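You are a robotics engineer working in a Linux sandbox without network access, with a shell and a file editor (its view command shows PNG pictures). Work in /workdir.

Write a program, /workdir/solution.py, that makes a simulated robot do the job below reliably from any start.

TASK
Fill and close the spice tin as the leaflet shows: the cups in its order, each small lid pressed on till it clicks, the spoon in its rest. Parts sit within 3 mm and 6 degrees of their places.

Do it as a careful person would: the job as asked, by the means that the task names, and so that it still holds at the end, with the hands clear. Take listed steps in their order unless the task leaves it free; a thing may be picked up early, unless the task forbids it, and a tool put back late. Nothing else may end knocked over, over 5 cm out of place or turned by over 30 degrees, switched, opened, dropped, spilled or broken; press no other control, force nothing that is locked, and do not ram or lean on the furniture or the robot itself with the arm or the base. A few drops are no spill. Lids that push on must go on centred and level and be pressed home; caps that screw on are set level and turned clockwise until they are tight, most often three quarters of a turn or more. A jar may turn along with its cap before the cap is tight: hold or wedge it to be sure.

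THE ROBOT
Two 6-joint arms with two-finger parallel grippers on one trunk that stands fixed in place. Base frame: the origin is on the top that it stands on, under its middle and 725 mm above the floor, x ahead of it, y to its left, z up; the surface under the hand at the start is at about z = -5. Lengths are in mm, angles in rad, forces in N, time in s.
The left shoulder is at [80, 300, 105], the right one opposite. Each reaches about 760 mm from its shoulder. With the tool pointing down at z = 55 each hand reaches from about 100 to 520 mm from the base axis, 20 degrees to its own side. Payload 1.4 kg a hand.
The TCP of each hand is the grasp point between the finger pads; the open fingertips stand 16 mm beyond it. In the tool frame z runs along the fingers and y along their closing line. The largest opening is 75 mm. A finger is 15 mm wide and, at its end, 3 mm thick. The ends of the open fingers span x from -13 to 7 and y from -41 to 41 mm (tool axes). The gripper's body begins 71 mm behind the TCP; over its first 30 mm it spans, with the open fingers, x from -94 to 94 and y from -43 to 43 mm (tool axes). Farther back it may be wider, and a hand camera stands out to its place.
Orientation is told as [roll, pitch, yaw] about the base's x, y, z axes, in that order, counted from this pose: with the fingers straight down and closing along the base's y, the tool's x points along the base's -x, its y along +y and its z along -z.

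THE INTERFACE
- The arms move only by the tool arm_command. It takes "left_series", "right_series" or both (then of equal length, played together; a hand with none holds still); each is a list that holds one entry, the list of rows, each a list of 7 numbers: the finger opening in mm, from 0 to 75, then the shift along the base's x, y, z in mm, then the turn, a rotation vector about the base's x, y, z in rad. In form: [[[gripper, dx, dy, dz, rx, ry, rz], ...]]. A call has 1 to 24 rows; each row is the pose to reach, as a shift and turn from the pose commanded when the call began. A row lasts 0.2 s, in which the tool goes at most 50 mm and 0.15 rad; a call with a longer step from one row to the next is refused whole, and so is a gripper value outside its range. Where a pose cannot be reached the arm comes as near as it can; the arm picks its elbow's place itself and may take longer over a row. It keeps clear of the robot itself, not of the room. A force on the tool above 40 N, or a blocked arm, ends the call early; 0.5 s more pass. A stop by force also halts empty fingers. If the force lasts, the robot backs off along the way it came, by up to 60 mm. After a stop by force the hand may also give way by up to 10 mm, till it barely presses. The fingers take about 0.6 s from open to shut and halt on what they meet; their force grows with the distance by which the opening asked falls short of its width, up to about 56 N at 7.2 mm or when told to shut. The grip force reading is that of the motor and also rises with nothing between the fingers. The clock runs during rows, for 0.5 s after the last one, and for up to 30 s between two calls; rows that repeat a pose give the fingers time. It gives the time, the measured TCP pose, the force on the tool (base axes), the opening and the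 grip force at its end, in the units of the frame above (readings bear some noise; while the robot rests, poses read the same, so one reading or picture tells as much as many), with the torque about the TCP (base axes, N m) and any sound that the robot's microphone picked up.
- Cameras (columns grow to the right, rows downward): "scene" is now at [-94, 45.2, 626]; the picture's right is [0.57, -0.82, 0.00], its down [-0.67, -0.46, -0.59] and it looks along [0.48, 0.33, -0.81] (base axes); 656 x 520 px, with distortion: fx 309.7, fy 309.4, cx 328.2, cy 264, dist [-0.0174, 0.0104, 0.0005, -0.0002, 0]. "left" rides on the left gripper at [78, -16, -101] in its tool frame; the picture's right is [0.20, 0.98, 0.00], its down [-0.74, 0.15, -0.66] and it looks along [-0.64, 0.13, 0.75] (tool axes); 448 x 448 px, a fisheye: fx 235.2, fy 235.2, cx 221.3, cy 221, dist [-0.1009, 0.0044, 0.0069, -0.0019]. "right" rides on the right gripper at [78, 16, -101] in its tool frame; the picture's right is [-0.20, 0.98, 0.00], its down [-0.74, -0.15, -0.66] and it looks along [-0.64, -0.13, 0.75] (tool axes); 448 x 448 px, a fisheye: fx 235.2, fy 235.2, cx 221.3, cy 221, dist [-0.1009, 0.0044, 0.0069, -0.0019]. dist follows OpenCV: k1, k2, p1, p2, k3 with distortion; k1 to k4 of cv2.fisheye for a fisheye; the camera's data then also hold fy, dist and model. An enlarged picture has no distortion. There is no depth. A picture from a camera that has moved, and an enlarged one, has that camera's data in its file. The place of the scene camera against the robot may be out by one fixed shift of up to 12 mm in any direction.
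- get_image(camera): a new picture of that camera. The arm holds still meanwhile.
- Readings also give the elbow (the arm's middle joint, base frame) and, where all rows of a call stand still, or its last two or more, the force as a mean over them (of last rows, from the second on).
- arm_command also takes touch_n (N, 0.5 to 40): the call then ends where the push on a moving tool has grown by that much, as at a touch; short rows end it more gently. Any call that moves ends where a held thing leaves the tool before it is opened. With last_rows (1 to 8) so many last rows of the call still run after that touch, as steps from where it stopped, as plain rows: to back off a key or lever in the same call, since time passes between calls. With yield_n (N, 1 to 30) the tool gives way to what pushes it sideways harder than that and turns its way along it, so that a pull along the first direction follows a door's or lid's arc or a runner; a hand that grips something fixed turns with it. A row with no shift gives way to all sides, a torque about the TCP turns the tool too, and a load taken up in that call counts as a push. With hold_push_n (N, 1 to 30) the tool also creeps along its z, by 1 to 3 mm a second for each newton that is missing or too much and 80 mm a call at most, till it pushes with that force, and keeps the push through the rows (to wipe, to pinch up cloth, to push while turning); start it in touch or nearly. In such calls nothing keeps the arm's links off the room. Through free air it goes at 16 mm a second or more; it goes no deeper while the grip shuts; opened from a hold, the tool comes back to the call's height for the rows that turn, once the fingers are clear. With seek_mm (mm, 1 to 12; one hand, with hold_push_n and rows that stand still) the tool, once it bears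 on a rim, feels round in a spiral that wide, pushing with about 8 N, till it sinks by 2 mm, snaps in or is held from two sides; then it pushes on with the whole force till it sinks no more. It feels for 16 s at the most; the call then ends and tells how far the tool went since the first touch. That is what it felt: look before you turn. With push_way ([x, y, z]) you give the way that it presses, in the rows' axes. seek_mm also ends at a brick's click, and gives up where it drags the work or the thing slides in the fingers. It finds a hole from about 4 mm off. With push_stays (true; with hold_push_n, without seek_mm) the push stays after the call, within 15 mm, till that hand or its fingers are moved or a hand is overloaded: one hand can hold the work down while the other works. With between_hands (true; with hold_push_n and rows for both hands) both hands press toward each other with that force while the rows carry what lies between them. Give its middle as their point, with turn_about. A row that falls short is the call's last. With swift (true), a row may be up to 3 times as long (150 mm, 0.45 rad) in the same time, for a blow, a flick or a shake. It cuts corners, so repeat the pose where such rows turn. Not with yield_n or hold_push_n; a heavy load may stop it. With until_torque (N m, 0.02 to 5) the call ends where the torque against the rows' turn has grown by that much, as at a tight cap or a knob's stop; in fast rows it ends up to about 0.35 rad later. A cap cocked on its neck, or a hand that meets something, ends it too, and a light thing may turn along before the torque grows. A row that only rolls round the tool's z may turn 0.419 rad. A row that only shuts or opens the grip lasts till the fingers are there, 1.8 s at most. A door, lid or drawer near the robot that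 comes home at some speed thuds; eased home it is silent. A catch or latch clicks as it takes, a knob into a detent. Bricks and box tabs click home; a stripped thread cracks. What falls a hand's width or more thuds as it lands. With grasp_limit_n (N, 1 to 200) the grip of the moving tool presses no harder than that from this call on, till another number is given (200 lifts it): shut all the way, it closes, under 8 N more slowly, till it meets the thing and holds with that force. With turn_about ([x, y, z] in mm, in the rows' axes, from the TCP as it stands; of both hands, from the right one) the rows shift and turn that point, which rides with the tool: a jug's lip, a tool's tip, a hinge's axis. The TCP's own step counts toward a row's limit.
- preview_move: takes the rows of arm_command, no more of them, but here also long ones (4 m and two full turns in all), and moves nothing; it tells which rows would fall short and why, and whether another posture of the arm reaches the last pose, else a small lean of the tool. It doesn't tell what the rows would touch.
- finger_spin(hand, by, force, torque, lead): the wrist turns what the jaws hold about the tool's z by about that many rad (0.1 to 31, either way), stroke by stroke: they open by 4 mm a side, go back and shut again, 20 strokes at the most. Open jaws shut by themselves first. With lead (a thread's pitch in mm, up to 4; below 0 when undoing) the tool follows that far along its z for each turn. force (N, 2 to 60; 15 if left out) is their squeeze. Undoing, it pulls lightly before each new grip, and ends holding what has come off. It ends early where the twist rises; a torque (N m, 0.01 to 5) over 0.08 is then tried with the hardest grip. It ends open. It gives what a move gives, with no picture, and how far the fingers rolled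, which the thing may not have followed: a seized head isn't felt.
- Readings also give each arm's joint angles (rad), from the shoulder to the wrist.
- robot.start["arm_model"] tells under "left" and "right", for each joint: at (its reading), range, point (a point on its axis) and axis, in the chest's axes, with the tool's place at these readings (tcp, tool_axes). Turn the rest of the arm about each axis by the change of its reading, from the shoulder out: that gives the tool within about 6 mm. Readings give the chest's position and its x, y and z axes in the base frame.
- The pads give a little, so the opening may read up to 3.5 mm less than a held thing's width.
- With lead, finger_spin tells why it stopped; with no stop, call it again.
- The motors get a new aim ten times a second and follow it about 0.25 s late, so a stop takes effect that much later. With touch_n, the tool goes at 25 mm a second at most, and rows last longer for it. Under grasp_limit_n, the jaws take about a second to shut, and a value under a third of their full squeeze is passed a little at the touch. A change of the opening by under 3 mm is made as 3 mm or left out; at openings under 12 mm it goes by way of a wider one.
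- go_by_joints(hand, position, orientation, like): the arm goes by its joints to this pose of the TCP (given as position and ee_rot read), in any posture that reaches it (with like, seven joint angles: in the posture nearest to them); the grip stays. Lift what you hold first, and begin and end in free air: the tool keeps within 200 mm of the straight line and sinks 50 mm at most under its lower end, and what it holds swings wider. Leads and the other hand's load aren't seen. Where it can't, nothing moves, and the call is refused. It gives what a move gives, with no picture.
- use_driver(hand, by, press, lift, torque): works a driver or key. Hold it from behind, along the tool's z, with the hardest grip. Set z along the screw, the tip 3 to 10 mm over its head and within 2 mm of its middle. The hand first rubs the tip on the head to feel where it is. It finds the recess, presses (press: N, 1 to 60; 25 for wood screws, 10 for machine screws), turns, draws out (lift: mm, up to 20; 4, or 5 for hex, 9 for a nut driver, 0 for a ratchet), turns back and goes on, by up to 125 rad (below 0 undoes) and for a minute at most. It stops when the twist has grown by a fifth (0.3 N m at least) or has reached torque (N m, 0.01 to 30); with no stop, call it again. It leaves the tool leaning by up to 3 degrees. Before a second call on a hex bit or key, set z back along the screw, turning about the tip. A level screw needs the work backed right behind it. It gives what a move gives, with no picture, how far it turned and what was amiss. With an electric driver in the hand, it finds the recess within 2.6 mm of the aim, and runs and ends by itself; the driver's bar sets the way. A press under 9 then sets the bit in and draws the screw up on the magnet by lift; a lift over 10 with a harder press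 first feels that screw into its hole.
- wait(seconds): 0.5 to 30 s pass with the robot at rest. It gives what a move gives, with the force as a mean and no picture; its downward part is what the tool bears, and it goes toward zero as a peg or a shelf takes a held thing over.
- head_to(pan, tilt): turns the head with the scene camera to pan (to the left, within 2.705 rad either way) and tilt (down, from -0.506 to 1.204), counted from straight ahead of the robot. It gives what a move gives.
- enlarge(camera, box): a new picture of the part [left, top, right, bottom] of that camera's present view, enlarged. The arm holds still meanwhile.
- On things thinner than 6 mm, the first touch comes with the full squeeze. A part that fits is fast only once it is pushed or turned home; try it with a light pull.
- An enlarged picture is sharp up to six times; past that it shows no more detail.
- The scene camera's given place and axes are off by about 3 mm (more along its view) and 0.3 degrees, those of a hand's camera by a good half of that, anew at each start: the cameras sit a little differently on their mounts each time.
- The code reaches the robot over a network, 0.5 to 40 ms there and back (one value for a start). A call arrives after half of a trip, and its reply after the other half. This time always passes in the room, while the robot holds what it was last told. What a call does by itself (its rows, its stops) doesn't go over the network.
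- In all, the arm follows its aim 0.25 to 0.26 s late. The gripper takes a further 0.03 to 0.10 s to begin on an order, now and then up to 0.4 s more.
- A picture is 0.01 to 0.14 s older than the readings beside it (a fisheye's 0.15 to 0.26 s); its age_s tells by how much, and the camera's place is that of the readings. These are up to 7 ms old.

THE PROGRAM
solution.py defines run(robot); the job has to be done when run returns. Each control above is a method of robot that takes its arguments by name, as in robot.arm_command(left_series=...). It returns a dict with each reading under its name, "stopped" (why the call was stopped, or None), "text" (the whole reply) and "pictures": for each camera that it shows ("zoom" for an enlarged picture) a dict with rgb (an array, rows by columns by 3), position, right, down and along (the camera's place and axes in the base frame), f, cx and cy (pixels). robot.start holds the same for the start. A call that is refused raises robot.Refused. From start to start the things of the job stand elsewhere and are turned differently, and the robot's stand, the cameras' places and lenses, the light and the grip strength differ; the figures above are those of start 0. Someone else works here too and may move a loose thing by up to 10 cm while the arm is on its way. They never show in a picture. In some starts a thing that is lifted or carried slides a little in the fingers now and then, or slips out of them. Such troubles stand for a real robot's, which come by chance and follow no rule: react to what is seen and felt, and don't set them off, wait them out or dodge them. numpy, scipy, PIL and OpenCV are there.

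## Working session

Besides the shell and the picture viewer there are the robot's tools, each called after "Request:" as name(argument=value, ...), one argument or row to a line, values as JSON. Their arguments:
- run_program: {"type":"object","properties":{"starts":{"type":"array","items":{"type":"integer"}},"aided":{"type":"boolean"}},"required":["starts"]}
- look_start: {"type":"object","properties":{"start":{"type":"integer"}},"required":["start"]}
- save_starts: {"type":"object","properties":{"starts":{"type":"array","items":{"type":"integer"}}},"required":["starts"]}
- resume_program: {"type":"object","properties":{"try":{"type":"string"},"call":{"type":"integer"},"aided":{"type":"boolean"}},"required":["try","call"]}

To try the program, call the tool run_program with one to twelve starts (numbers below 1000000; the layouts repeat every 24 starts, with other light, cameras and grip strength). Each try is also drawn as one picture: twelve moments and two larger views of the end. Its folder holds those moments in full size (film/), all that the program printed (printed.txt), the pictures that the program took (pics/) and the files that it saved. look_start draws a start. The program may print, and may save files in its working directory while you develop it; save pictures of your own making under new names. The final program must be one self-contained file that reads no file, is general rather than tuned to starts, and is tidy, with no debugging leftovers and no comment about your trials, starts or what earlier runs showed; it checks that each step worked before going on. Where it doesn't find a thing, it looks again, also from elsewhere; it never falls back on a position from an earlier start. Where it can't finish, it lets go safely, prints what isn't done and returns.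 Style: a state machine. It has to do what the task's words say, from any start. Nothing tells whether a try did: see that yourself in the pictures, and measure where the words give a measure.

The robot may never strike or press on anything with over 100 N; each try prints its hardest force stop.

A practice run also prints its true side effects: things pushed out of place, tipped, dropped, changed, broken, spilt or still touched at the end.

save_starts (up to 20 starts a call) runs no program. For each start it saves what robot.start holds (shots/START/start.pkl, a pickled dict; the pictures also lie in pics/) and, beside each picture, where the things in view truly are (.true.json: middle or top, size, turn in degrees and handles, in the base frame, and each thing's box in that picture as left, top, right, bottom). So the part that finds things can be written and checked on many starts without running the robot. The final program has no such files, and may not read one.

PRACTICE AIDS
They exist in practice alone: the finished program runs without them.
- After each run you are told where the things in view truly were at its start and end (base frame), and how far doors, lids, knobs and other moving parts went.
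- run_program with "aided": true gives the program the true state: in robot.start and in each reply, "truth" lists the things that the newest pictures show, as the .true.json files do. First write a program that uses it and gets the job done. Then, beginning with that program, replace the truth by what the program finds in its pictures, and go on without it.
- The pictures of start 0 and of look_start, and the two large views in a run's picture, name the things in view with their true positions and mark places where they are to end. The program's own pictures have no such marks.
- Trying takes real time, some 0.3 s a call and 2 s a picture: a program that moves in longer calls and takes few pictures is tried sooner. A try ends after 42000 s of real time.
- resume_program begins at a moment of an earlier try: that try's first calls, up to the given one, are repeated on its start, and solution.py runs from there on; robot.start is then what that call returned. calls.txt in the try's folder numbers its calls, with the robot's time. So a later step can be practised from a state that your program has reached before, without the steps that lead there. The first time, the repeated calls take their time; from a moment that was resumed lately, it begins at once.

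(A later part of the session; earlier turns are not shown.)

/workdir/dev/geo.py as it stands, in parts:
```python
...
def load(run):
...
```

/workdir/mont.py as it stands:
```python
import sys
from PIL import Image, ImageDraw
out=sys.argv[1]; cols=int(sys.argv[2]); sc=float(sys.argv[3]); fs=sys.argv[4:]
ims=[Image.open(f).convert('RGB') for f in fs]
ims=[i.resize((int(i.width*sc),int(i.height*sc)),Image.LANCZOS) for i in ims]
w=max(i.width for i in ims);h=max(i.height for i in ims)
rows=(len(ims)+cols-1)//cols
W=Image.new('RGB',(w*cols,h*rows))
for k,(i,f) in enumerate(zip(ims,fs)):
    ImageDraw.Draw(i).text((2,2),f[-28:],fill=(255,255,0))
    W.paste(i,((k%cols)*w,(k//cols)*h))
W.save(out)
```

```bash
cd /workdir; cat src/e_task.py
```

```text
# ---------------------------------------------------------------- the job

# The leaflet's cups in its order: the spice, its Lab colour, and its bearing in the tin in degrees,
# counted to the left from the back. The first cup goes in the middle.
SPICES = (("salt", (75, -1, 5), None), ("mustard", (23, 1, 3), 90), ("chilli", (42, 38, 29), 30),
          ("turmeric", (58, 13, 53), -30), ("rock salt", (54, 16, 13), -90),
          ("cumin", (32, 7, 15), -150), ("fennel", (47, -14, 30), 150))

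# The hand's stations in a survey: bearing and distance from the arm's foot, height, lean and spin,
# with angles in degrees. At each, the head looks at the patches of the table if a part is missing.
STATIONS = ((75, 300, 130, 8, 0), (-15, 380, 130, 10, 0), (-45, 270, 105, 20, -75),
            (-55, 350, 105, 5, 0), (-35, 260, 105, 25, 70), (5, 250, 150, 0, 0),
            (45, 250, 130, 0, 0), (55, 330, 110, 5, 45), (60, 420, 125, 15, -40))
PATCHES = ((320, 330), (380, 50), (210, 130), (200, -40), (360, -110), (250, 540), (300, 730),
           (420, 600))
ON_THE_MAT = spread(3, 0.05, 0.04, 2)
ANYWHERE = spread(3, 2.5, 3, 3)
IN_THE_HAND = spread(1.5, 1.5, 2, 2)
SLIDING = spread(0.7, 1, 1, 0.7)
FLEXED = spread(0.7, 1, 0.3, 0.2)
NUDGED = spread(0.5, 0.1, 0.15, 0.5)
ON_ITS_SEAT = spread(1, 1, 1, 1.5)
MOST_TRIES, MOST_SETBACKS = 7, 30


class State(Enum):
    SURVEY = auto()
    CHOOSE = auto()
    APPROACH = auto()
    GRASP = auto()
    CARRY = auto()
    ALIGN = auto()
    SET_DOWN = auto()
    PRESS = auto()
    CENTRE = auto()
    RELEASE = auto()
    CHECK = auto()
    RECOVER = auto()
    PUT_BACK = auto()
    SEEK = auto()
    WITHDRAW = auto()
    END = auto()


@dataclass
class Step:
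    """One step of the leaflet: a part of this shape goes on a seat of an earlier step's part."""
    name: str
    shape: Shape
    on: "Step"
    seat: np.ndarray
    colour: tuple = None
    part: Frame = None
    tries: int = 0
    done: bool = False


def leaflet(tin):
    first = Step("tin", TIN, None, np.eye(4), part=tin, done=True)
    cups = [Step(f"{name} cup", CUP, first, shift(z=TIN_FLOOR) if bearing is None
                 else turn(z=bearing * DEG) @ shift(CUP_CIRCLE, 0, TIN_FLOOR), colour)
            for name, colour, bearing in SPICES]
    lids = [Step(f"lid of the {cup.name}", SMALL_LID, cup, shift(z=CUP_HEIGHT - SMALL_PLUG))
            for cup in cups]
    big_lid = Step("big lid", BIG_LID, first, shift(z=TIN_HEIGHT - BIG_PLUG))
    rest = shift(REST_X, 0, BIG_LID_TOP) @ turn(z=-90 * DEG) @ shift(-SPOON_MIDDLE)
    return [*cups, *lids, big_lid, Step("spoon", SPOON, big_lid, rest)]


def posture(bearing, distance, height, lean, spin):
    return (shift(*SHOULDER[:2], height) @ turn(z=bearing * DEG) @ shift(distance)
            @ turn(z=spin * DEG) @ turn(y=-lean * DEG))


class Assembly:
    """The state machine. Each state is the method of its name and gives the next state."""

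    def __init__(self, robot):
        self.scene = Scene()
        self.arm, self.eyes = Arm(robot, self.scene), Eyes(robot, self.scene)
        self.tin = self.scene.add_part("tin", TIN)
        self.steps = leaflet(self.tin)
        for number, step in enumerate(self.steps):
            self.scene.add_part(f"part {number}", step.shape)
        self.step = self.steps[0]
        self.grip = self.stopover = self.taken_from = None
        self.spin, self.slide = np.eye(4), 0.0
        self.calibrated = False
        self.lacking = {}
        self.setbacks = 0

    def run(self):
        state = State.SURVEY
        while state is not State.END:
            state = self.advance(state)
        undone = [step.name for step in self.steps if not step.done]
        print("Not done: " + ", ".join(undone) if undone else "The tin is filled and closed.")

    def advance(self, state):
        try:
            return getattr(self, state.name.lower())()
        except (Setback, self.arm.robot.Refused, ArithmeticError, ValueError) as setback:
            print(f"{state.name}, {self.step.name}: {setback}")
            self.setbacks += 1
            if state is State.WITHDRAW:
                return State.END
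            return State.RECOVER if self.setbacks < MOST_SETBACKS else State.WITHDRAW

    # The step at hand.

    @property
    def part(self):
        return self.step.part

    @property
    def base(self):
        return self.step.on.part

    @property
    def handling(self):
        return HANDLING[self.step.shape]

    def target(self):
        pose = self.scene.pose(self.base) @ self.step.seat
        return Site(self.scene, self.part, pose, self.skyline() - pose[2, 3])

    def aim(self, site):
        """The spin and the slide with which the part, as it is held, is best set down there."""
        costs = site.placing([inverse(self.part.local)])
        if costs.min() == np.inf:
            raise Setback("as it lies in the fingers, it can't be brought to its place")
        slide, _, spin = np.unravel_index(costs.argmin(), costs.shape)
        return site.spins[spin], self.handling.slides[slide]

    def seat_pose(self, height=0.0):
        return self.scene.pose(self.base) @ self.step.seat @ self.spin @ shift(z=height)

    def hand_for(self, pose):
        """The hand's pose that gives the held part this pose."""
        return pose @ inverse(self.part.local)

    def hand_over_part(self, height):
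        return shift(z=height) @ self.scene.pose(self.part) @ self.grip.reach

    def error_from(self, pose):
        """How far the part is from the pose: sideways, upwards, in tilt and in spin."""
        off = inverse(pose) @ self.scene.pose(self.part)
        spin = abs(heading(off)) if self.part.shape.period else 0.0
        return np.hypot(*off[:2, 3]), off[2, 3], slant(off), spin

    def pick_part(self):
        """The loose part for the step: the cup of its colour, or the part nearest to the tin."""
        parts = [part for part in self.scene.known_parts()
                 if part.shape is self.step.shape and part.parent is None]
        if self.step.shape is CUP and parts:
            gaps = [[np.sum((self.scene.colour(part) - step.colour) ** 2) for part in parts]
                    for step in self.steps if step.shape is CUP and not step.done]
            parts = [parts[j] for i, j in zip(*linear_sum_assignment(gaps)) if i == 0]
        tin = self.scene.pose(self.tin)
        return min(parts, key=lambda part: np.linalg.norm((part.local - tin)[:3, 3]), default=None)

    # Looking.

    def all_known(self):
        return self.scene.known_parts() == self.scene.parts

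    def take_in(self, picture):
        """Gives the parts that the picture shows, and forgets loose ones that have gone."""
        seen, self.lacking = self.scene.observe(picture)
        for part, in_view in self.lacking.items():
            part.known = bool(part.parent or (in_view < Scene.FULL_VIEW and part.sightings > 1))
        return seen

    def search(self, picture):
        """Until the arm's errors are known, the hand's camera needs a known part to go by."""
        seen = self.take_in(picture)
        if self.calibrated:
            self.scene.search(picture, ANYWHERE, on_the_mat=False)
        elif seen or picture.camera is self.scene.head_camera:
            self.scene.search(picture, ON_THE_MAT, on_the_mat=True)

    def look_at(self, pose):
        return self.take_in(self.eyes.from_hand(pose[:3, 3]))

    def look_from_head(self, pose):
        return self.take_in(self.eyes.from_head(pose[:3, 3], 135))

    def look_at_held(self):
        """Makes sure that the part is in the fingers much as it was taken."""
        if not self.holds():
            raise Setback("the fingers do not hold it")
        self.scene.loosen(self.part, SLIDING * self.handling.freedom)
        seen = self.look_at(self.scene.pose(self.part))
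        lacking = self.part in self.lacking
        if self.step.shape is BIG_LID:
            seen |= self.look_from_head(self.scene.pose(self.part))
        if lacking and self.part not in seen:
            raise Setback("it does not show in the fingers")
        aside, above, tilt, spin = self.error_from(self.arm.pose() @ inverse(self.grip.hold))
        if np.hypot(aside, above) > 7 or max(tilt, spin) > 8 * DEG:
            raise Setback("it has slid in the fingers")
        return seen

    def look_at_tin(self):
        """Makes sure of the held part, and that the tin or what is in it shows under it."""
        seen, root = self.look_at_held(), self.tin.root()
        shown = [part for part in seen if part.root() is root]
        lacking = [part for part in self.lacking if part.root() is root and part not in seen]
        if not shown or (root in lacking and len(lacking) > 1):
            root.known = False
        if not root.known:
            raise Setback("the tin is not where it was")

    def views_of_seat(self):
        """What shows from where the hand is, then from over the tin, then from the head."""
        yield self.look_at(self.seat_pose())
        x, y, _ = self.seat_pose()[:3, 3] - SHOULDER
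        bearing, distance = np.arctan2(y, x) / DEG, np.hypot(x, y) + 40
        self.travel_empty(posture(bearing, distance, 130, max(distance / 10 - 30, 3), 0))
        yield self.look_at(self.seat_pose())
        self.travel_empty(posture(*STATIONS[0]))
        yield self.look_from_head(self.seat_pose())

    # Moving.

    def holds(self):
        return (self.part is not None and self.part.parent is self.scene.hand
                and abs(self.scene.opening - (self.handling.width - 1)) < 3.5)

    def skyline(self):
        """The height at which a thing passes over all that stands on the mat."""
        return CLEAR_AIR + max([TIN_HEIGHT] + [
            self.scene.pose(part)[2, 3] + part.shape.height
            for part in self.scene.parts if part.known and part.parent is not self.scene.hand])

    def travel_empty(self, goal):
        self.arm.travel(goal, self.skyline() - TIP + 4)

    def travel_with_part(self, pose, spare=0.0):
        goal = self.hand_for(pose)
        self.arm.travel(goal, self.skyline() + spare + (goal - pose)[2, 3])

    def let_go(self):
        self.arm.set_fingers(np.clip(self.scene.opening + 4, self.handling.openings[-1], WIDE_OPEN))
        hand = self.arm.pose()
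        self.arm.follow(([self.arm.raised(hand, hand[2, 3] + 18)], Arm.SLOW),
                        ([self.arm.raised(hand, hand[2, 3] + LOW_LIFT)], Arm.GENTLE))

    def touched(self):
        """Allows for what may have given way while the hand was down in the tin."""
        self.scene.loosen(self.scene.hand, FLEXED)
        self.scene.loosen(self.tin, NUDGED * [1, 1, 0.1, 0.1, 0.1, 1])
        for part in self.scene.known_parts():
            if part.parent is self.tin:
                self.scene.loosen(part, NUDGED)

    # The states.

    def survey(self):
        """Looks round until all parts are known. The first, full round tells the arm's errors."""
        for station in STATIONS:
            self.travel_empty(self.arm.raised(posture(*station), self.skyline() - TIP))
            for x, y in PATCHES:
                if station is STATIONS[0] or not self.all_known():
                    self.search(self.eyes.from_head((x, y, 20), 175))
            self.search(self.eyes.from_hand())
            if self.calibrated and self.all_known():
                break
        self.calibrated = True
        return State.CHOOSE

    def choose(self):
        """Takes the next step of the leaflet and picks the part for it."""
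        self.step = next((step for step in self.steps if not step.done), self.step)
        self.step.tries += 1
        self.arm.clicked = False
        if self.step.done or self.step.tries > MOST_TRIES:
            return State.WITHDRAW
        self.step.part = self.pick_part()
        if self.all_known() or (self.step.tries > 2 and self.part and self.base.located()):
            return State.APPROACH
        return State.SURVEY

    def approach(self):
        """Brings the open hand over the part and makes sure that it is still there."""
        expected = self.scene.pose(self.part)
        self.grip, self.stopover = plan_route(Site(self.scene, self.part, expected), self.target())
        if self.grip is None:
            raise Setback("no grip reaches both it and its seat")
        self.arm.asked_opening = self.grip.opening
        self.travel_empty(self.hand_over_part(HOVER))
        if self.part not in self.look_at(expected):
            self.part.known = False
            return State.SEEK
        aside, _, tilt, spin = self.error_from(expected)
        if aside > 6 or max(tilt, spin) > 5 * DEG or self.pick_part() is not self.part:
            return State.CHOOSE
        return State.GRASP

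    def grasp(self):
        """Sets the fingers beside the part by sight, closes them and lifts it a little."""
        self.arm.follow(([self.hand_over_part(HOVER), self.hand_over_part(4)], Arm.GENTLE))
        for _ in range(4):
            if self.part not in self.look_at(self.scene.pose(self.part)):
                raise Setback("it is no longer between the fingers")
            aside, above, _, _ = self.error_from(self.arm.pose() @ inverse(self.grip.reach))
            if above < -2 and self.arm.push > Arm.FIRM_TOUCH:
                self.arm.bump()
            if (aside < 0.7 and -1.5 < above < 0.7) or self.arm.push > Arm.FIRM_TOUCH:
                break
            self.arm.go(self.hand_over_part(0.5))
        self.taken_from = self.scene.pose(self.part)
        self.arm.set_fingers(0, self.handling.squeeze)
        self.scene.put(self.part, self.arm.pose() @ inverse(self.grip.hold),
                       IN_THE_HAND * self.handling.freedom, self.scene.hand)
        if not self.holds():
            raise Setback("the fingers have not closed on it")
        self.arm.go(shift(z=12) @ self.arm.pose(), Arm.SLOW)
        self.look_at_held()
        return State.PUT_BACK if self.stopover else State.CARRY

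    def carry(self):
        """Brings the part over its seat and then lower, keeping it away from the tin's wall."""
        for height in (self.skyline() - self.seat_pose()[2, 3], self.handling.stages[0] + 6):
            self.spin, self.slide = self.aim(self.target())
            goal = self.seat_pose(height)
            goal[:2, 3] += 0.09 * (self.scene.pose(self.tin) - goal)[:2, 3]
            self.travel_with_part(goal)
            self.look_at_tin()
        return State.ALIGN

    def align(self):
        """Lowers the part by stages, and at each one corrects its pose by sight."""
        for height in np.maximum(self.handling.stages, self.slide + 3):
            for _ in range(6):
                self.arm.go(self.hand_for(self.seat_pose(height)), 12)
                self.look_at_held()
                aside, above, tilt, spin = self.error_from(self.seat_pose(height))
                if above > 2 and self.arm.push > Arm.FIRM_TOUCH:
                    self.arm.bump()
                if aside < 0.6 + height / 80 and abs(above) < 2.5 and max(tilt, spin) < 1.2 * DEG:
                    break
        return State.PRESS if self.step.shape is SMALL_LID else State.SET_DOWN

    def set_down(self):
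        """Lowers the part till it stands or, where the fingers have no room, nearly so far."""
        for _ in range(4):
            height = self.slide or -self.handling.overtravel
            self.arm.go(self.hand_for(self.seat_pose(height)), Arm.SLOW)
            self.touched()
            self.look_at_held()
            aside, above, _, _ = self.error_from(self.seat_pose(self.slide))
            if self.arm.push > Arm.FIRM_TOUCH or (above < 2 and (aside < 0.8 or not self.slide)):
                break
        if aside > 3 or above > 6:
            raise Setback("it does not come down on its seat")
        return State.RELEASE

    def press(self):
        """Pushes the lid straight down, a little harder each time, until it clicks."""
        self.arm.go(self.hand_for(self.seat_pose(2)), Arm.SLOW)
        self.look_at_held()
        self.arm.press_till_click(self.hand_for(self.seat_pose()))
        self.touched()
        if self.arm.clicked:
            return State.CENTRE
        self.step.tries += 1
        return State.ALIGN if self.step.tries <= MOST_TRIES else State.WITHDRAW

    def centre(self):
        """Shifts the closed cup by its lid if it has been nudged off the middle of its place."""
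        place = self.step.on.seat
        for _ in range(4):
            self.look_at_held()
            if self.error_from(self.tin.local @ place)[0] < 1:
                break
            self.base.local[:2, 3] = place[:2, 3]
            self.arm.go(self.hand_for(self.seat_pose(1)), Arm.SLOW)
            self.touched()
        return State.RELEASE

    def release(self):
        sunk = shift(z=-self.error_from(self.seat_pose())[1]) @ self.scene.pose(self.part)
        self.scene.put(self.part, sunk, ON_ITS_SEAT, self.base)
        self.let_go()
        self.touched()
        return State.CHECK

    def check(self):
        """A part that no view shows on its seat counts as loose again, and is set anew."""
        released = found = self.scene.pose(self.part)
        pressed = self.arm.clicked or self.step.shape is not SMALL_LID
        for seen in self.views_of_seat():
            if self.part in seen:
                found = self.scene.pose(self.part)
                aside, above, tilt, spin = self.error_from(self.seat_pose())
                if pressed and max(aside, abs(above)) < 2.5 and max(tilt, spin) < 4.5 * DEG:
                    if self.step.shape is BIG_LID:
                        self.scene.make_root(self.part, NUDGED)
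                    self.step.done = True
                    return State.CHOOSE
            self.scene.put(self.part, released, ON_ITS_SEAT, self.base)
        print(f"CHECK, {self.step.name}: it is not on its seat")
        self.scene.put(self.part, found, ANYWHERE)
        self.part.known = found is not released
        return State.CHOOSE

    def recover(self):
        """Frees the hand. A part that it touched, or lost away from its seat, is sought anew."""
        if self.part is None:
            return State.SURVEY
        at_seat = self.part.parent is not None and self.error_from(self.seat_pose())[0] < 12
        if self.holds() and not (at_seat and self.arm.clicked):
            return State.PUT_BACK
        if at_seat:
            return State.RELEASE
        self.part.parent, self.part.known = None, False
        self.let_go()
        self.touched()
        return State.SEEK

    def put_back(self):
        """Sets the part down on its stopover or, failing that, where it was taken."""
        stopover, self.stopover = self.stopover, None
        pose = stopover.pose @ self.aim(stopover)[0] if stopover else self.taken_from
        if self.error_from(pose)[0] > 10 or stopover:
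            self.travel_with_part(shift(z=10) @ pose, spare=25)
        self.arm.go(self.hand_for(pose), Arm.SLOW)
        self.scene.put(self.part, pose, ANYWHERE)
        self.let_go()
        return State.SEEK

    def seek(self):
        """Looks round the place under the hand for what is missing."""
        below = self.arm.pose()[:3, 3] * (1, 1, 0)
        self.search(self.eyes.from_hand(below))
        self.search(self.eyes.from_head(below, 175))
        return State.CHOOSE if self.all_known() else State.SURVEY

    def withdraw(self):
        if self.holds():
            self.arm.lower_to_touch()
            self.let_go()
        self.travel_empty(posture(*STATIONS[0]))
        return State.END


def run(robot):
    Assembly(robot).run()
```

```bash
cd /workdir; cat dev/hook.py dev/ed.py dev/ev.py dev/t21.py dev/t34.py dev/rep.py lg.sh; cat dev/o_f.py dev/o_skip.py dev/o_k.py
```

```text
# ---------------------------------------------------------------- DEV HOOK
import sys, pickle, time, os, traceback
np.set_printoptions(precision=1, suppress=True, linewidth=200)
cv2.setNumThreads(1)
KIND = {TIN: 'T', CUP: 'c', SMALL_LID: 'l', BIG_LID: 'B', SPOON: 'S'}
def wrapped(angle, period=2 * np.pi): return (angle + period / 2) % period - period / 2
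def nm(p): return KIND[p.shape] + (str((p.slot.start - 39) // 6 % 7) if p.shape in (CUP, SMALL_LID) else '')
def six(a, b=np.eye(4)): return difference(a, b) * [1, 1, 1, 57.3, 57.3, 57.3]
def snap(S):
    return dict(e=S.arm_errors.copy(), c=S.covariance.copy(), j=S.joints, o=S.opening,
                f=[(S.frames.index(f.parent) if f.parent else None, f.local.copy(), f.known, f.unsure, dict(f.colours), f.sightings, f.last_heading) for f in S.frames])
class Spy:
    def __init__(s, robot):
        s.r = robot; s.start = robot.start; s.Refused = robot.Refused; s.n = 0; s.truth = {}; s.t = 0; s.texts = open('texts.txt', 'w'); os.makedirs('obs', exist_ok=True)
    def __getattr__(s, name):
        def call(**k):
            r = getattr(s.r, name)(**k); s.n += 1; s.last = r
            s.texts.write(f"#{s.n} {name} {k}\n{r['text']}\n{r.get('truth') if r['pictures'] else ''}\n"); s.texts.flush()
            if name == 'arm_command':
                s.t = r['time_s']; rows = k['left_series'][0]
                extra = [l for l in r['text'].split('\n') if l and not l.startswith(('right', 'chest', 'head', 'left', 'time', 'stops so'))]
                print(f"  #{s.n} t{s.t:.0f} {len(rows)}r g{rows[-1][0]:.0f}", np.array(rows[-1][1:]) * [1, 1, 1, 57.3, 57.3, 57.3], 'p', r['left_position'], 'F', r['left_ft_force'], 'o', r['left_opening'], [e[:90] for e in extra] or '')
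            if name == 'enlarge':
                d = dict(r['pictures']['zoom']); d['rgb'] = cv2.imencode('.png', d['rgb'], [cv2.IMWRITE_PNG_COMPRESSION, 1])[1]
                pickle.dump((d, k['camera'], snap(s.A.scene), r.get('truth')), open(f'obs/{s.n}.pkl', 'wb'))
            return r
        return call
def describe(A, hold):
    site = A.target(); c = site.placing([hold]); cost = c.min(); i, _, j = np.unravel_index(c.argmin(), c.shape); spin, slide = site.spins[j], A.handling.slides[i]; h = (shift(z=slide) @ site.pose @ spin @ hold)[None]
    gap = site.clearance(carry_many(h, np.vstack([finger_points(A.handling.width, s, np.arange(-16, 34, 1.5), 5) for s in (-1, 1)])))[0]
    return [f'cost {cost:.1f} yaw {heading(h[0]) / DEG:.0f} slide {slide} gap {gap:.1f} own {own_clearance(A.scene, h)[0]:.0f} margin {joint_margin(A.scene.read_joints(shift(z=site.rise - slide) @ h))[0]:.2f}']
def run(robot):
    out = sys.stdout; sys.stdout = open('out.txt', 'w', buffering=1); t0 = time.process_time()
    spy = Spy(robot); A = Assembly(spy); spy.A = A; S = A.scene; notes = []
    observe, search, advance = S.observe, S.search, A.advance
    def obs(picture, *a, **k):
        seen, exp = observe(picture, *a, **k); e = ''
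        if A.step and A.grip and A.step.part is not None and A.part.known:
            if A.part.parent is not None: e = f"seat{six(S.pose(A.part), A.seat_pose())}"
            if A.part.parent in (None, S.hand): e += f" hand{six(inverse(A.arm.pose()) @ S.pose(A.part) @ A.grip.hold)}"
        print(f"  #{spy.n} {picture.camera.name[0].upper()}", ' '.join(f'{nm(p)}:{v * 100:.0f}' for p, v in seen.items()), 'MISS ' * any(p not in seen for p in exp) + ' '.join(nm(p) for p in exp if p not in seen), e)
        pickle.dump((snap(S), [S.frames.index(p) for p in seen]), open(f'obs/{spy.n}b.pkl', 'wb'))
        return seen, exp
    def srch(picture, *a, **k):
        before = S.known_parts(); t = time.process_time(); search(picture, *a, **k)
        if S.known_parts() != before: print(f"  #{spy.n} search {time.process_time() - t:.1f}s", *[f'{nm(p)}{six(S.pose(p))[[0, 1, 2, 5]]}' for p in S.known_parts() if p not in before])
        pickle.dump((snap(S), [S.frames.index(p) for p in S.known_parts()]), open(f'obs/{spy.n}b.pkl', 'wb'))
    def adv(state):
        print(state.name, A.step.name if A.step and state is not State.CHOOSE else '', f'cpu{time.process_time() - t0:.0f}')
        nxt = advance(state)
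        if nxt in (State.RECOVER, State.SURVEY) or (state, nxt) in ((State.PRESS, State.ALIGN), (State.APPROACH, State.SEEK), (State.APPROACH, State.CHOOSE)) or (state is State.CHECK and not A.step.done): notes.append(f'{state.name}>{nxt.name[:3]}@{spy.n}')
        if state is State.APPROACH and A.grip: print('  plan lean', round(slant(A.grip.hold) / DEG), 'tip', carry(turn(z=-heading(A.grip.hold)) @ A.grip.hold, TIP * UP), 'open', A.grip.opening, 'yaw', round(heading(A.arm.pose()) / DEG), 'skew', round((heading(A.grip.reach) - heading(A.grip.hold)) / DEG))
        if state is State.CARRY and A.part.parent is S.hand: print('  aim', *describe(A, inverse(A.part.local)))
        if state in (State.SURVEY, State.WITHDRAW): print('  colours', *[S.colour(p).round() for p in S.parts if p.colours], 'arm', S.arm_errors * np.r_[[57] * 6, 1, 1, 1, [57] * 6], 'seat', six(S.hand_camera.local, CAMERA_SEAT))
        return OPTIONS(A, state, nxt) or nxt
    S.observe, S.search, A.advance = obs, srch, adv
    try: A.run()
    except Exception: traceback.print_exc(file=sys.stdout); notes.append('CRASH')
    finally: sys.stdout.flush(); sys.stdout = out
    print('undone', [s.name for s in A.steps if not s.done][:1], notes, f'cpu {time.process_time() - t0:.0f}')
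def OPTIONS(A, state, nxt): pass
class Ed:
    def __init__(s,f): s.f='/workdir/'+f; s.t=open(s.f).read()
    def rep(s,a,b):
        assert s.t.count(a)==1,(s.t.count(a),a); s.t=s.t.replace(a,b); s.save(); return s
    def cut(s,a,b,new):
        i=s.t.index(a); j=s.t.index(b,i) if b else len(s.t); s.t=s.t[:i]+new+s.t[j:]; s.save(); return s
    def save(s): open(s.f,'w').write(s.t)
A,B,C,D,T,H=[Ed(f) for f in ('src/a_geometry.py','src/b_sight.py','src/c_plan.py','src/d_robot.py','src/e_task.py','dev/hook.py')]
import sys,re,glob,numpy as np
B=dict(salt=None,mustard=90,chilli=30,turmeric=-30,rock=-90,cumin=-150,fennel=150)
for d in sorted(sum([glob.glob(f'/workdir/runs/{a}*') for a in sys.argv[1:]],[])):
    try: L=open(d+'/out.txt').read().split('\n')
    except Exception: continue
    print('==',d.split('/')[-1],L[-2][:60])
    st='';snap=[];mx={};chk=[];sl=[];ev=[];gaps=[];inh=[];views=0;prev=None;miss=0
    for l in L:
        if not l: continue
        if l[0]!=' ':
            if ' cpu' in l: st=l.split()[0]; name=l.split(' cpu')[0]; first=True
            else: ev.append(f'@{n} '+l[:110])
            continue
        m=re.match(r'  #(\d+)',l)
        if m: n=int(m.group(1))
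        m=re.search(r' F \[(.*?)\]',l)
        if m:
            F=eval(m.group(1))
            if np.linalg.norm(F)>mx.get(st,(0,0))[0]: mx[st]=(np.linalg.norm(F),n)
            if 'snap' in l: snap.append(round(F[2]))
            elif 'heard' in l: ev.append(f'@{n} '+l[l.index('heard'):])
        miss+='MISS' in l
        m=re.search(r'seat\[(.*?)\]',l)
        if m and st=='CHECK':
            v=np.array(m.group(1).split(),float); chk.append(('' if first else '*')+'%.1f/%.1f/%.0f'%(np.hypot(*v[:2]),v[2],max(np.hypot(*v[3:5]),abs(v[5])))); first=False
        m=re.search(r'hand\[(.*?)\]',l)
        if m and 'seat[' in l:
            v=np.array(m.group(1).split(),float)
            if prev is not None and st!='GRASP' and np.abs(v-prev)[:5].max()>1.2: ev.append(f'@{n} slid {name} {(v-prev).round(1)}')
            prev=v
        m=re.search(r'slide (\d+) gap (\S+)',l)
        if m and float(m.group(2))<6: gaps.append(m.group(1)+':'+m.group(2))
    print(' snap',snap,'maxF',{k[:5]:'%.0f@%d'%v for k,v in mx.items() if v[0]>12}, 'miss',miss); print(' check',*chk); print(' slide:gap',*gaps)
    for e in ev[:-1]: print('  ',e)
    T={}
    for l in open(d+'/texts.txt'):
        if l.startswith('[{'):
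            for t in eval(l): T[t['name'].split()[0]]=t
    if T:
        c=lambda k:complex(*T[k]['centre'][:2]); yaw=lambda k:[v for q,v in T[k].items() if 'turn' in q or 'yaw' in q][0]; u=np.exp(1j*np.radians(yaw('round')+90))
        print(' true',*['%.1f'%abs(c(k)-c('round')-(0 if b is None else 60*u*np.exp(1j*np.radians(b)))) for k,b in B.items()],'big %.1f %d'%(abs(c('big')-c('round')),yaw('big')-yaw('round')),'spoon',np.round((c('spice')-c('big'))/np.exp(1j*np.radians(yaw('big')+90))+52,1),yaw('spice')-yaw('big'))
from rep import *
def make(x,y,yaw,err=None):
    A=Assembly.__new__(Assembly); S=A.scene=blank(); A.tin=S.parts[0]; A.steps=leaflet(A.tin); A.spin=np.eye(4)
    if err is not None: S.arm_errors=err
    S.joints=np.array([0,.4,1.3,1.3,1.57,0]); M=shift(x,y)@turn(z=yaw*DEG); K=dict(geo.KIT,spoon=(12,405))
    names=['tin','white','black','red','yellow','pink','brown','green']+sorted([k for k in K if k[0]=='l'],key=lambda k:np.hypot(*K[k]))+['big','spoon']
    for p,k in zip(S.parts,names):
        p.local=M@shift(*K[k]); p.known=True
        if p.shape is SPOON: p.local=p.local@shift(29)
    return A
def plans(x,y,yaw,only=None,err=None):
    A=make(x,y,yaw,err)
    for i,(st,p) in enumerate(zip(A.steps,A.scene.parts[1:])):
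        A.step=st; st.part=p
        if only is None or i in only:
            t=time.time(); pl,so=plan_route(Site(A.scene,p,p.local),A.target())
            if so:
                print('   stopover',round(pl.cost,1),'lean',round(slant(pl.hold)/DEG),'skew %.0f'%(wrapped(heading(pl.reach)-heading(pl.hold))/DEG),six(so.pose)); p.local=so.pose; pl=plan_grip(so,A.target())
            print(x,y,yaw,i,*(['NONE'] if pl is None else ['%.1f'%pl.cost,'lean',round(slant(pl.hold)/DEG),carry(turn(z=-heading(pl.hold))@pl.hold,TIP*UP)[::2].round(),'skew %.0f'%((heading(pl.reach)-heading(pl.hold))/DEG) if i==15 else '',*describe(A,pl.hold),'src %.2f'%joint_margin(A.scene.read_joints(shift(z=48)@p.local@pl.reach))]),'%.0fs'%(time.time()-t))
        p.parent,p.local=st.on.part,st.seat
if __name__=='__main__':
    for L in ((268,364,-1),(286,302,-12),(375,360,-8)): plans(*L,only=range(1,7))
import pickle,json,glob,sys,numpy as np
rows=[]
for d in glob.glob('/workdir/shots/*'):
    n=int(d.split('/')[-1])
    if sys.argv[1:] and n not in map(int,sys.argv[1:]): continue
    s=pickle.load(open(d+'/start.pkl','rb')); T=json.load(open(d+'/pics/000_scene.true.json'))
    if isinstance(T,dict): T=[v for v in T.values() if isinstance(v,list)][0]
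    t=[t for t in T if t['name'].startswith('round')]
    t=t[0] if t else {}
    rows.append((n%24,n,t.get('centre'),t.get('yaw',0)+90,s['head pan, tilt'],np.round(s['left_position']).astype(int).tolist(),np.round(s['right_position']).astype(int).tolist()))
for r in sorted(rows): print(*r)
import os; os.environ['OMP_NUM_THREADS']=os.environ['OPENBLAS_NUM_THREADS']='1'
import sys,glob; sys.path.insert(0,'/workdir/dev')
from sol import *
import geo
def blank():
    S=Scene(); t=S.add_part('tin',TIN)
    for n,s in enumerate(leaflet(t)): S.add_part(f'part {n}',s.shape)
    return S
def restore(sn):
    S=blank(); S.arm_errors=sn['e']; S.covariance=sn['c'].copy(); S.joints=sn['j']; S.opening=sn['o']
    for f,(p,l,k,u,c,*x) in zip(S.frames,sn["f"]): f.sightings,f.last_heading=x or (5,0.); f.parent=None if p is None else S.frames[p]; f.local=l; f.known=k; f.unsure=u; f.colours=c
    return S
def rdir(run): return glob.glob(f'/workdir/runs/*{run}')[0] if not os.path.isdir(run) else run
def load(run,n,after=False):
    d,cam,sn,truth=pickle.load(open(f'{rdir(run)}/obs/{n}.pkl','rb')); d['rgb']=cv2.imdecode(d['rgb'],1)
    if after and os.path.exists(f'{rdir(run)}/obs/{n}b.pkl'): sn=pickle.load(open(f'{rdir(run)}/obs/{n}b.pkl','rb'))[0]
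    S=restore(sn); pic=S.picture(d,S.hand_camera if cam=='left' else S.head_camera); pic.truth=truth
    return S,pic
def overlay(S,pic,s=1.0,draw=True):
    im=cv2.resize(pic.rgb,None,fx=s,fy=s,interpolation=cv2.INTER_CUBIC)
    for p in S.known_parts() if draw else ():
        t=S.trace(pic,p)
        if len(t.points): geo.draw(im,S.projection(pic,p,t,None)[0][::2],(0,255,255) if p.parent is S.hand else (255,0,255),s)
    return im
if __name__=='__main__':
    # rep.py cols size run:n[a|r] ...   a = after fit, r = raw
    ims=[]
    for a in sys.argv[3:]:
        if ':' in a: run,a=a.split(':')
        S,pic=load(run,int(a.strip('ar')),'a' in a); im=overlay(S,pic,int(sys.argv[2])/pic.size[0],'r' not in a); cv2.putText(im,run+':'+a,(3,14),0,.5,(255,255,0)); ims.append(im)
    geo.sheet(ims,int(sys.argv[1]))
#!/bin/bash
# lg.sh run from to [width]
awk -v a=$2 -v b=$3 '{if (match($0,/^  #[0-9]+/)) n=substr($0,4,RLENGTH-3)+0; if (n>=a && n<=b) print}' /workdir/runs/*$1/out.txt | sed 's/  */ /g; s/\[ /[/g; s/ \]/]/g; s/, / /g' | cut -c1-${4:-190}
FAULTS = {
 74: [('CARRY','salt cup','tin',50,-40),('CARRY','chilli cup','tin',-15,12),('CARRY','lid of the mustard cup','tin',56,18),('CARRY','lid of the cumin cup','tin',8,-20),('CARRY','big lid','tin',0,-80),('CARRY','spoon','tin',60,0)],
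 75: [('APPROACH','lid of the salt cup','part',25,10),('APPROACH','big lid','part',30,80),('APPROACH','spoon','part',-60,-50),('CARRY','big lid','tin',20,-15),('CARRY','spoon','tin',-10,20)],
 76: [('ALIGN','spoon','drop',25,0)],
 77: [('ALIGN','lid of the chilli cup','drop',30,0),('ALIGN','lid of the fennel cup','drop',30,0)],
}.get(int(os.getcwd().split('start')[-1]) if 'start' in os.getcwd() else 0, [])
def OPTIONS(A, state, nxt):
    for f in FAULTS:
        if f[:2] == (nxt.name, A.step.name):
            FAULTS.remove(f); print('FAULT', f)
            if f[2] == 'drop':
                if f[3]: h = A.arm.pose(); A.arm.go(A.arm.raised(h, h[2, 3] + f[3]))
                A.arm.set_fingers(min(A.handling.width + 14, 75)); return State.RECOVER
            p = A.tin if f[2] == 'tin' else A.part
            p.local = shift(*f[3:]) @ p.local
            return
def OPTIONS(A, state, nxt):
    if state is State.SURVEY and len(A.steps) == 16: A.steps = [A.steps[i] for i in KEEP]
KEEP=(14,15)
```

```bash
cd /workdir; python3 -c "
import pickle,pprint
s=pickle.load(open('shots/19/start.pkl','rb'))
pprint.pprint(s['arm_model'],width=200)
print([k for k in s]); print({k:(v if k!='rgb' else v.shape) for k,v in s['pictures']['scene'].items()})
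print(s['text'][:1500])
"; python3 dev/t34.py; cat dev/geo.py | head -60
```

```text
{'left': {'at': [0.21206, 0.42813, 0.0, 1.27898, 1.43292, 1.57167, 0.21345],
          'axis': [[0.0, 0.0, -1.0], [0.2104, 0.9776, 0.0], [0.0, 0.0, 0.0], [0.2104, 0.9776, 0.0], [0.2104, 0.9776, 0.0], [0.9776, -0.2104, 0.0015], [-0.0017, -0.0006, 1.0]],
          'point': [[60.0, 300.0, -40.9], [79.5, 295.8, 0.0], [79.5, 295.8, 0.0], [186.7, 272.7, 240.2], [432.0, 219.9, 266.3], [470.7, 211.6, 192.4], [432.1, 219.9, 157.0]],
          'range': [[-2.58309, 3.01942], [-1.53589, 2.05949], [0.0, 0.0], [0.03491, 3.05433], [-1.53589, 1.53589], [0.03491, 3.10669], [-2.05949, 2.05949]],
          'slides': [False, False, False, False, False, False, False],
          'tcp': [388.4, 219.9, 26.0],
          'tool_axes': [[-1.0, -0.0014, -0.0017], [-0.0014, 1.0, 0.0006], [0.0017, 0.0006, -1.0]]},
 'right': {'at': [-1.03027, 0.02129, 0.0, 1.78198, 1.33762, 1.57987, -1.0294],
           'axis': [[0.0, 0.0, 1.0], [0.8574, 0.5146, 0.0], [0.0, 0.0, 0.0], [0.8574, 0.5146, 0.0], [0.8574, 0.5146, 0.0], [-0.5146, 0.8574, -0.0007], [-0.0074, -0.0052, -1.0]],
           'point': [[60.0, -300.0, -40.9], [70.3, -317.1, 0.0], [70.3, -317.1, 0.0], [73.2, -321.9, 264.0], [203.0, -538.2, 265.9], [223.3, -572.1, 191.9], [202.7, -538.4, 156.6]],
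           'range': [[-2.58309, 3.01942], [-1.53589, 2.05949], [0.0, 0.0], [0.03491, 3.05433], [-1.53589, 1.53589], [0.03491, 3.10669], [-2.05949, 2.05949]],
           'slides': [False, False, False, False, False, False, False],
           'tcp': [157.8, -539.1, 25.9],
           'tool_axes': [[-1.0, 0.0009, 0.0074], [0.0009, 1.0, -0.0052], [-0.0074, -0.0052, -1.0]]}}
['stopped', 'text', 'time_s', 'left_position', 'left_ee_rot', 'left_ft_force', 'left_moment', 'left_opening', 'left_grip_force', 'left_joint angles', 'left_elbow', 'right_position', 'right_ee_rot', 'right_ft_force', 'right_moment', 'right_opening', 'right_grip_force', 'right_joint angles', 'right_elbow', 'chest position', 'chest axes', 'head pan, tilt', 'pictures', 'arm_model']
{'position': array([-78. , -14.2, 630. ]), 'right': array([-0.1698, -0.9855,  0.    ]), 'down': array([-0.7698,  0.1326, -0.6244]), 'along': array([ 0.6153, -0.106 , -0.7811]), 'f': 286.2, 'cx': 328.2, 'cy': 264.0, 'fy': 285.9, 'dist': array([-0.0174,  0.0104,  0.0005, -0.0002,  0.    ]), 'model': 'radial', 'age_s': 0.026, 'rgb': (520, 656, 3)}
time_s: 0.0
left_position: [388.4, 219.7, 130.8]
left_ee_rot: [0.0, -0.002, 0.002]
left_ft_force: [0.3, -0.4, 0.1]
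left_moment: [0.0, 0.02, 0.0]
left_opening: 75.0
left_grip_force: 0.0
left_joint angles: [0.211, 0.428, 0.0, 1.279, 1.433, 1.573, 0.213]
left_elbow: [186.9, 273.1, 345.1]
right_position: [157.7, -539.0, 130.8]
right_ee_rot: [-0.005, 0.007, -0.002]
right_ft_force: [0.2, 0.6, 0.5]
right_moment: [0.03, 0.01, -0.01]
right_opening: 75.0
right_grip_force: 0.0
right_joint angles: [-1.03, 0.021, 0.0, 1.782, 1.337, 1.58, -1.03]
right_elbow: [72.8, -322.0, 369.0]
chest position: [0.0, -0.1, 105.1]
chest axes: [[1.0, 0.0, 0.0], [0.0, 1.0, 0.0], [0.0, 0.0, 1.0]]
head pan, tilt: [-0.171, 0.897]
0 0 [268.0, 364.0, 36.0] -1.0 [0.6, 0.944] [400, 298, 115] [398, -298, 131]
0 24 [268.0, 364.0, 33.0] -1.0 [0.654, 0.986] [399, 298, 115] [398, -298, 131]
0 48 [268.0, 364.0, 41.0] -1.0 [0.531, 0.897] [400, 298, 116] [398, -298, 131]
0 72 [268.0, 364.0, 36.0] -1.0 [0.689, 0.984] [400, 298, 115] [398, -298, 131]
0 96 [268.0, 364.0, 33.0] -1.0 [0.642, 1.0] [399, 298, 115] [398, -298, 131]
0 120 [268.0, 364.0, 38.0] -1.0 [0.545, 1.066] [400, 298, 115] [398, -298, 131]
1 1 [316.0, 338.0, 39.0] -12.0 [0.539, 1.084] [86, 642, 132] [398, -298, 131]
2 2 [314.0, 297.0, 38.0] -13.0 [0.56, 0.979] [158, 540, 126] [398, -298, 130]
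3 3 [297.0, 372.0, 40.0] -8.0 [0.415, 1.03] [399, 298, 124] [398, -298, 130]
3 27 [297.0, 372.0, 40.0] -8.0 [0.592, 0.976] [398, 298, 124] [397, -298, 130]
3 51 [297.0, 372.0, 37.0] -8.0 [0.7, 1.089] [398, 298, 124] [397, -298, 130]
3 75 [297.0, 372.0, 36.0] -8.0 [0.625, 1.089] [399, 298, 124] [397, -298, 130]
3 99 [297.0, 372.0, 34.0] -8.0 [0.604, 1.075] [398, 298, 124] [398, -298, 130]
3 123 [297.0, 372.0, 39.0] -8.0 [0.609, 0.939] [399, 298, 124] [398, -298, 130]
4 4 [303.0, 321.0, 34.0] -10.0 [0.585, 1.042] [399, 298, 114] [398, -298, 131]
5 5 [280.0, 341.0, 32.0] -3.0 [0.417, 0.922] [397, 298, 132] [398, -298, 131]
5 29 [280.0, 341.0, 36.0] -3.0 [0.482, 0.962] [397, 298, 132] [398, -298, 131]
5 53 [280.0, 341.0, 39.0] -3.0 [0.525, 1.012] [398, 298, 132] [397, -298, 131]
5 77 [280.0, 341.0, 39.0] -3.0 [0.578, 1.101] [397, 298, 132] [397, -298, 131]
5 101 [280.0, 341.0, 35.0] -3.0 [0.539, 0.944] [398, 298, 132] [398, -298, 131]
5 125 [280.0, 341.0, 34.0] -3.0 [0.635, 1.101] [398, 298, 132] [397, -298, 131]
6 6 [281.0, 346.0, 35.0] -6.0 [0.658, 0.951] [399, 298, 128] [398, -298, 131]
6 30 [281.0, 346.0, 39.0] -6.0 [0.464, 0.908] [399, 298, 128] [398, -298, 131]
6 54 [281.0, 346.0, 38.0] -6.0 [0.641, 1.016] [399, 297, 128] [398, -298, 131]
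6 78 [281.0, 346.0, 36.0] -6.0 [0.674, 1.005] [399, 298, 129] [398, -298, 130]
6 102 [281.0, 346.0, 40.0] -6.0 [0.452, 1.004] [399, 298, 128] [398, -298, 131]
6 126 [281.0, 346.0, 38.0] -6.0 [0.661, 1.047] [399, 297, 128] [398, -298, 131]
7 7 [325.0, 351.0, 35.0] -12.0 [0.588, 1.004] [399, 298, 127] [397, -298, 130]
8 8 [286.0, 302.0, 33.0] -12.0 [0.405, 1.011] [159, 540, 131] [398, -298, 131]
9 9 [375.0, 360.0, 38.0] -8.0 [0.476, 0.885] [84, 552, 133] [399, -298, 131]
9 105 [262.0, 275.0, 36.0] -8.0 [0.382, 0.96] [398, 298, 133] [398, -298, 131]
10 34 [-216.0, 551.0, 40.0] 184.0 [1.887, 1.077] [400, 298, 117] [399, -298, 131]
10 58 [-216.0, 551.0, 37.0] 184.0 [1.588, 1.093] [400, 298, 122] [400, -298, 131]
11 11 [278.0, 291.0, 33.0] -7.0 [0.585, 1.098] [398, 298, 124] [398, -298, 132]
15 15 [-324.0, 691.0, 41.0] 180.0 [2.121, 0.944] [398, 298, 132] [398, -298, 131]
15 39 [-324.0, 691.0, 39.0] 180.0 [1.728, 0.852] [398, 298, 131] [398, -298, 131]
15 63 [267.0, 358.0, 31.0] 0.0 [0.616, 1.023] [398, 298, 136] [398, -298, 131]
15 87 [-324.0, 691.0, 41.0] 180.0 [2.098, 0.967] [398, 298, 132] [399, -298, 131]
15 111 [267.0, 358.0, 33.0] 0.0 [0.545, 0.972] [398, 298, 131] [398, -298, 131]
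19 19 [435.0, -285.0, 33.0] 37.0 [-0.171, 0.897] [388, 220, 131] [158, -539, 131]
19 43 [435.0, -285.0, 35.0] 37.0 [-0.283, 0.99] [388, 220, 135] [158, -539, 131]
19 67 [435.0, -285.0, 38.0] 37.0 [-0.478, 0.974] [388, 220, 131] [158, -539, 131]
19 91 [435.0, -285.0, 37.0] 37.0 [-0.293, 1.038] [389, 220, 131] [158, -539, 131]
19 115 [435.0, -285.0, 40.0] 37.0 [-0.237, 0.993] [389, 220, 131] [158, -539, 131]
23 23 [261.0, 377.0, 41.0] -3.0 [0.524, 0.96] [398, 298, 132] [400, -298, 130]
23 47 [261.0, 377.0, 36.0] -3.0 [0.567, 1.094] [397, 298, 131] [400, -298, 131]
23 71 [261.0, 377.0, 34.0] -3.0 [0.585, 1.061] [397, 298, 132] [399, -298, 130]
import numpy as np, pickle, glob, json, cv2, os
from scipy.spatial.transform import Rotation as Rot
DOWN=np.diag([-1.,1,-1])
def rx(a): c,s=np.cos(a),np.sin(a); return np.array([[1,0,0],[0,c,-s],[0,s,c]])
def ry(a): c,s=np.cos(a),np.sin(a); return np.array([[c,0,s],[0,1,0],[-s,0,c]])
def rz(a): c,s=np.cos(a),np.sin(a); return np.array([[c,-s,0],[s,c,0],[0,0,1]])
BASE=np.array([60,300,105.]); 
def fk(q):
    A=rz(-q[0]); th=q[1]+q[2]+q[3]-np.pi
    p=np.array([20,0,0.])+ry(q[1])@[0,0,264]+ry(q[1]+q[2]-np.pi/2)@[245,0,60]+ry(th)@[0,0,-74.04]
    R=A@ry(th)@rx(q[4]-np.pi/2)@rz(q[5])
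    return BASE+A@p+R@[-44,0,-166.3],R
def ik(p,R):
    w=p-R@[-44,0,-166.3]-BASE; ph=np.arctan2(w[1],w[0]); A=rz(ph)
    th,b,c=Rot.from_matrix(A.T@R).as_euler('YXZ')
    v=A.T@w-[20,0,0]-ry(th)@[0,0,-74.04]; d=np.hypot(v[0],v[2]); L=np.hypot(245,60)
    q2=np.arctan2(v[0],v[2])-np.arccos((264**2+d*d-L*L)/(2*264*d))
    e=v-ry(q2)@[0,0,264]; q23=np.arctan2(e[0],e[2])+np.arctan2(60,245)
    return np.array([-ph,q2,q23-q2,th+np.pi-q23,b+np.pi/2,c])
def load(run):
    L=pickle.load(open(run+'/log.pkl','rb'))
    fs=[f for f in sorted(glob.glob(run+'/pics/*.png'),key=lambda f:int(os.path.basename(f).split('_')[0])) if '/000_' not in f]
    out=[];k=0;last=L[0][2]
    for n,(name,kw,r) in enumerate(L):
        if 'left_position' in r: last=r
        if n and r['pictures']:
            p=dict(list(r['pictures'].values())[0]); p.update(file=fs[k],n=n,cam=kw['camera'],kind=name,read=last,truth=r.get('truth')); k+=1
            p['R']=Rot.from_matrix(np.column_stack([p['right'],p['down'],p['along']])).as_matrix(); out.append(p)
    return L,out
def img(p): return cv2.imread(p['file'])[:,:,::-1]
KIT={'tin':(0,0),'black':(-93,153),'yellow':(-93,237),'white':(-93,321),'red':(-93,405),'brown':(-7,153),'pink':(-7,237),'green':(-7,321),'big':(107,-300),
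 'l0':(-97,-150),'l1':(-27,-150),'l2':(-97,-234),'l3':(-27,-234),'l4':(-97,-318),'l5':(-27,-318),'l6':(-97,-402)}
NM={'round spice tin':'tin','salt cup':'white','turmeric cup':'yellow','chilli cup':'red','mustard cup':'black','fennel cup':'green','cumin cup':'brown','rock salt cup':'pink','big tin lid':'big'}
def kit(truth):
    A=np.array([KIT[NM[t['name']]] for t in truth if t['name'] in NM],float); B=np.array([t['centre'][:2] for t in truth if t['name'] in NM])
    a=(A-A.mean(0))@[1,1j]; b=(B-B.mean(0))@[1,1j]; yaw=np.angle((b*a.conj()).sum())
    c=np.array([*B.mean(0),0])-rz(yaw)@[*A.mean(0),0]; c[2]=truth[0]['foot_top_z'][0]
    return c,yaw,{k:c+rz(yaw)@[*v,0] for k,v in KIT.items()}
def proj(p,X,t=None,R=None):
    t=p['position'] if t is None else t; R=p['R'] if R is None else R
    v=(X-t)@R; z=np.maximum(v[...,2],1e-3)
    return np.stack([p['cx']+p['f']*v[...,0]/z,p['cy']+p['f']*v[...,1]/z],-1)
def circ(c,r,n=180):
    a=np.arange(n)*2*np.pi/n; return c+r*np.stack([np.cos(a),np.sin(a),0*a],-1)
RIM={'tin':(94,64),'big':(95,11),'cup':(29,34),'lid':(28.5,7)}
def kind(k): return k if k in('tin','big') else 'lid' if k[0]=='l' else 'cup'
def draw(im,uv,col=(255,0,255),s=1):
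    for u in uv:
        if abs(u).max()<5000: cv2.circle(im,(int(round(((u[0]+.5)*s-.5)*16)),int(round(((u[1]+.5)*s-.5)*16))),8,col,-1,cv2.LINE_AA,4)
def sheet(ims,cols,f='/workdir/pics/a.png'):
    h=max(i.shape[0] for i in ims);w=max(i.shape[1] for i in ims);rows=-(-len(ims)//cols)
    W=np.zeros((h*rows,w*cols,3),np.uint8)
    for k,i in enumerate(ims): W[k//cols*h:k//cols*h+i.shape[0],k%cols*w:k%cols*w+i.shape[1]]=i if i.ndim==3 else i[...,None]
    cv2.imwrite(f,W[:,:,::-1])
```

```bash
cd /workdir; python3 mont.py pics/a.png 4 0.6 $(for n in 0 3 5 9 19 43 34 15 63 23 101 126; do echo shots/$n/pics/000_scene.png; done)
```

```text
(no output)
```

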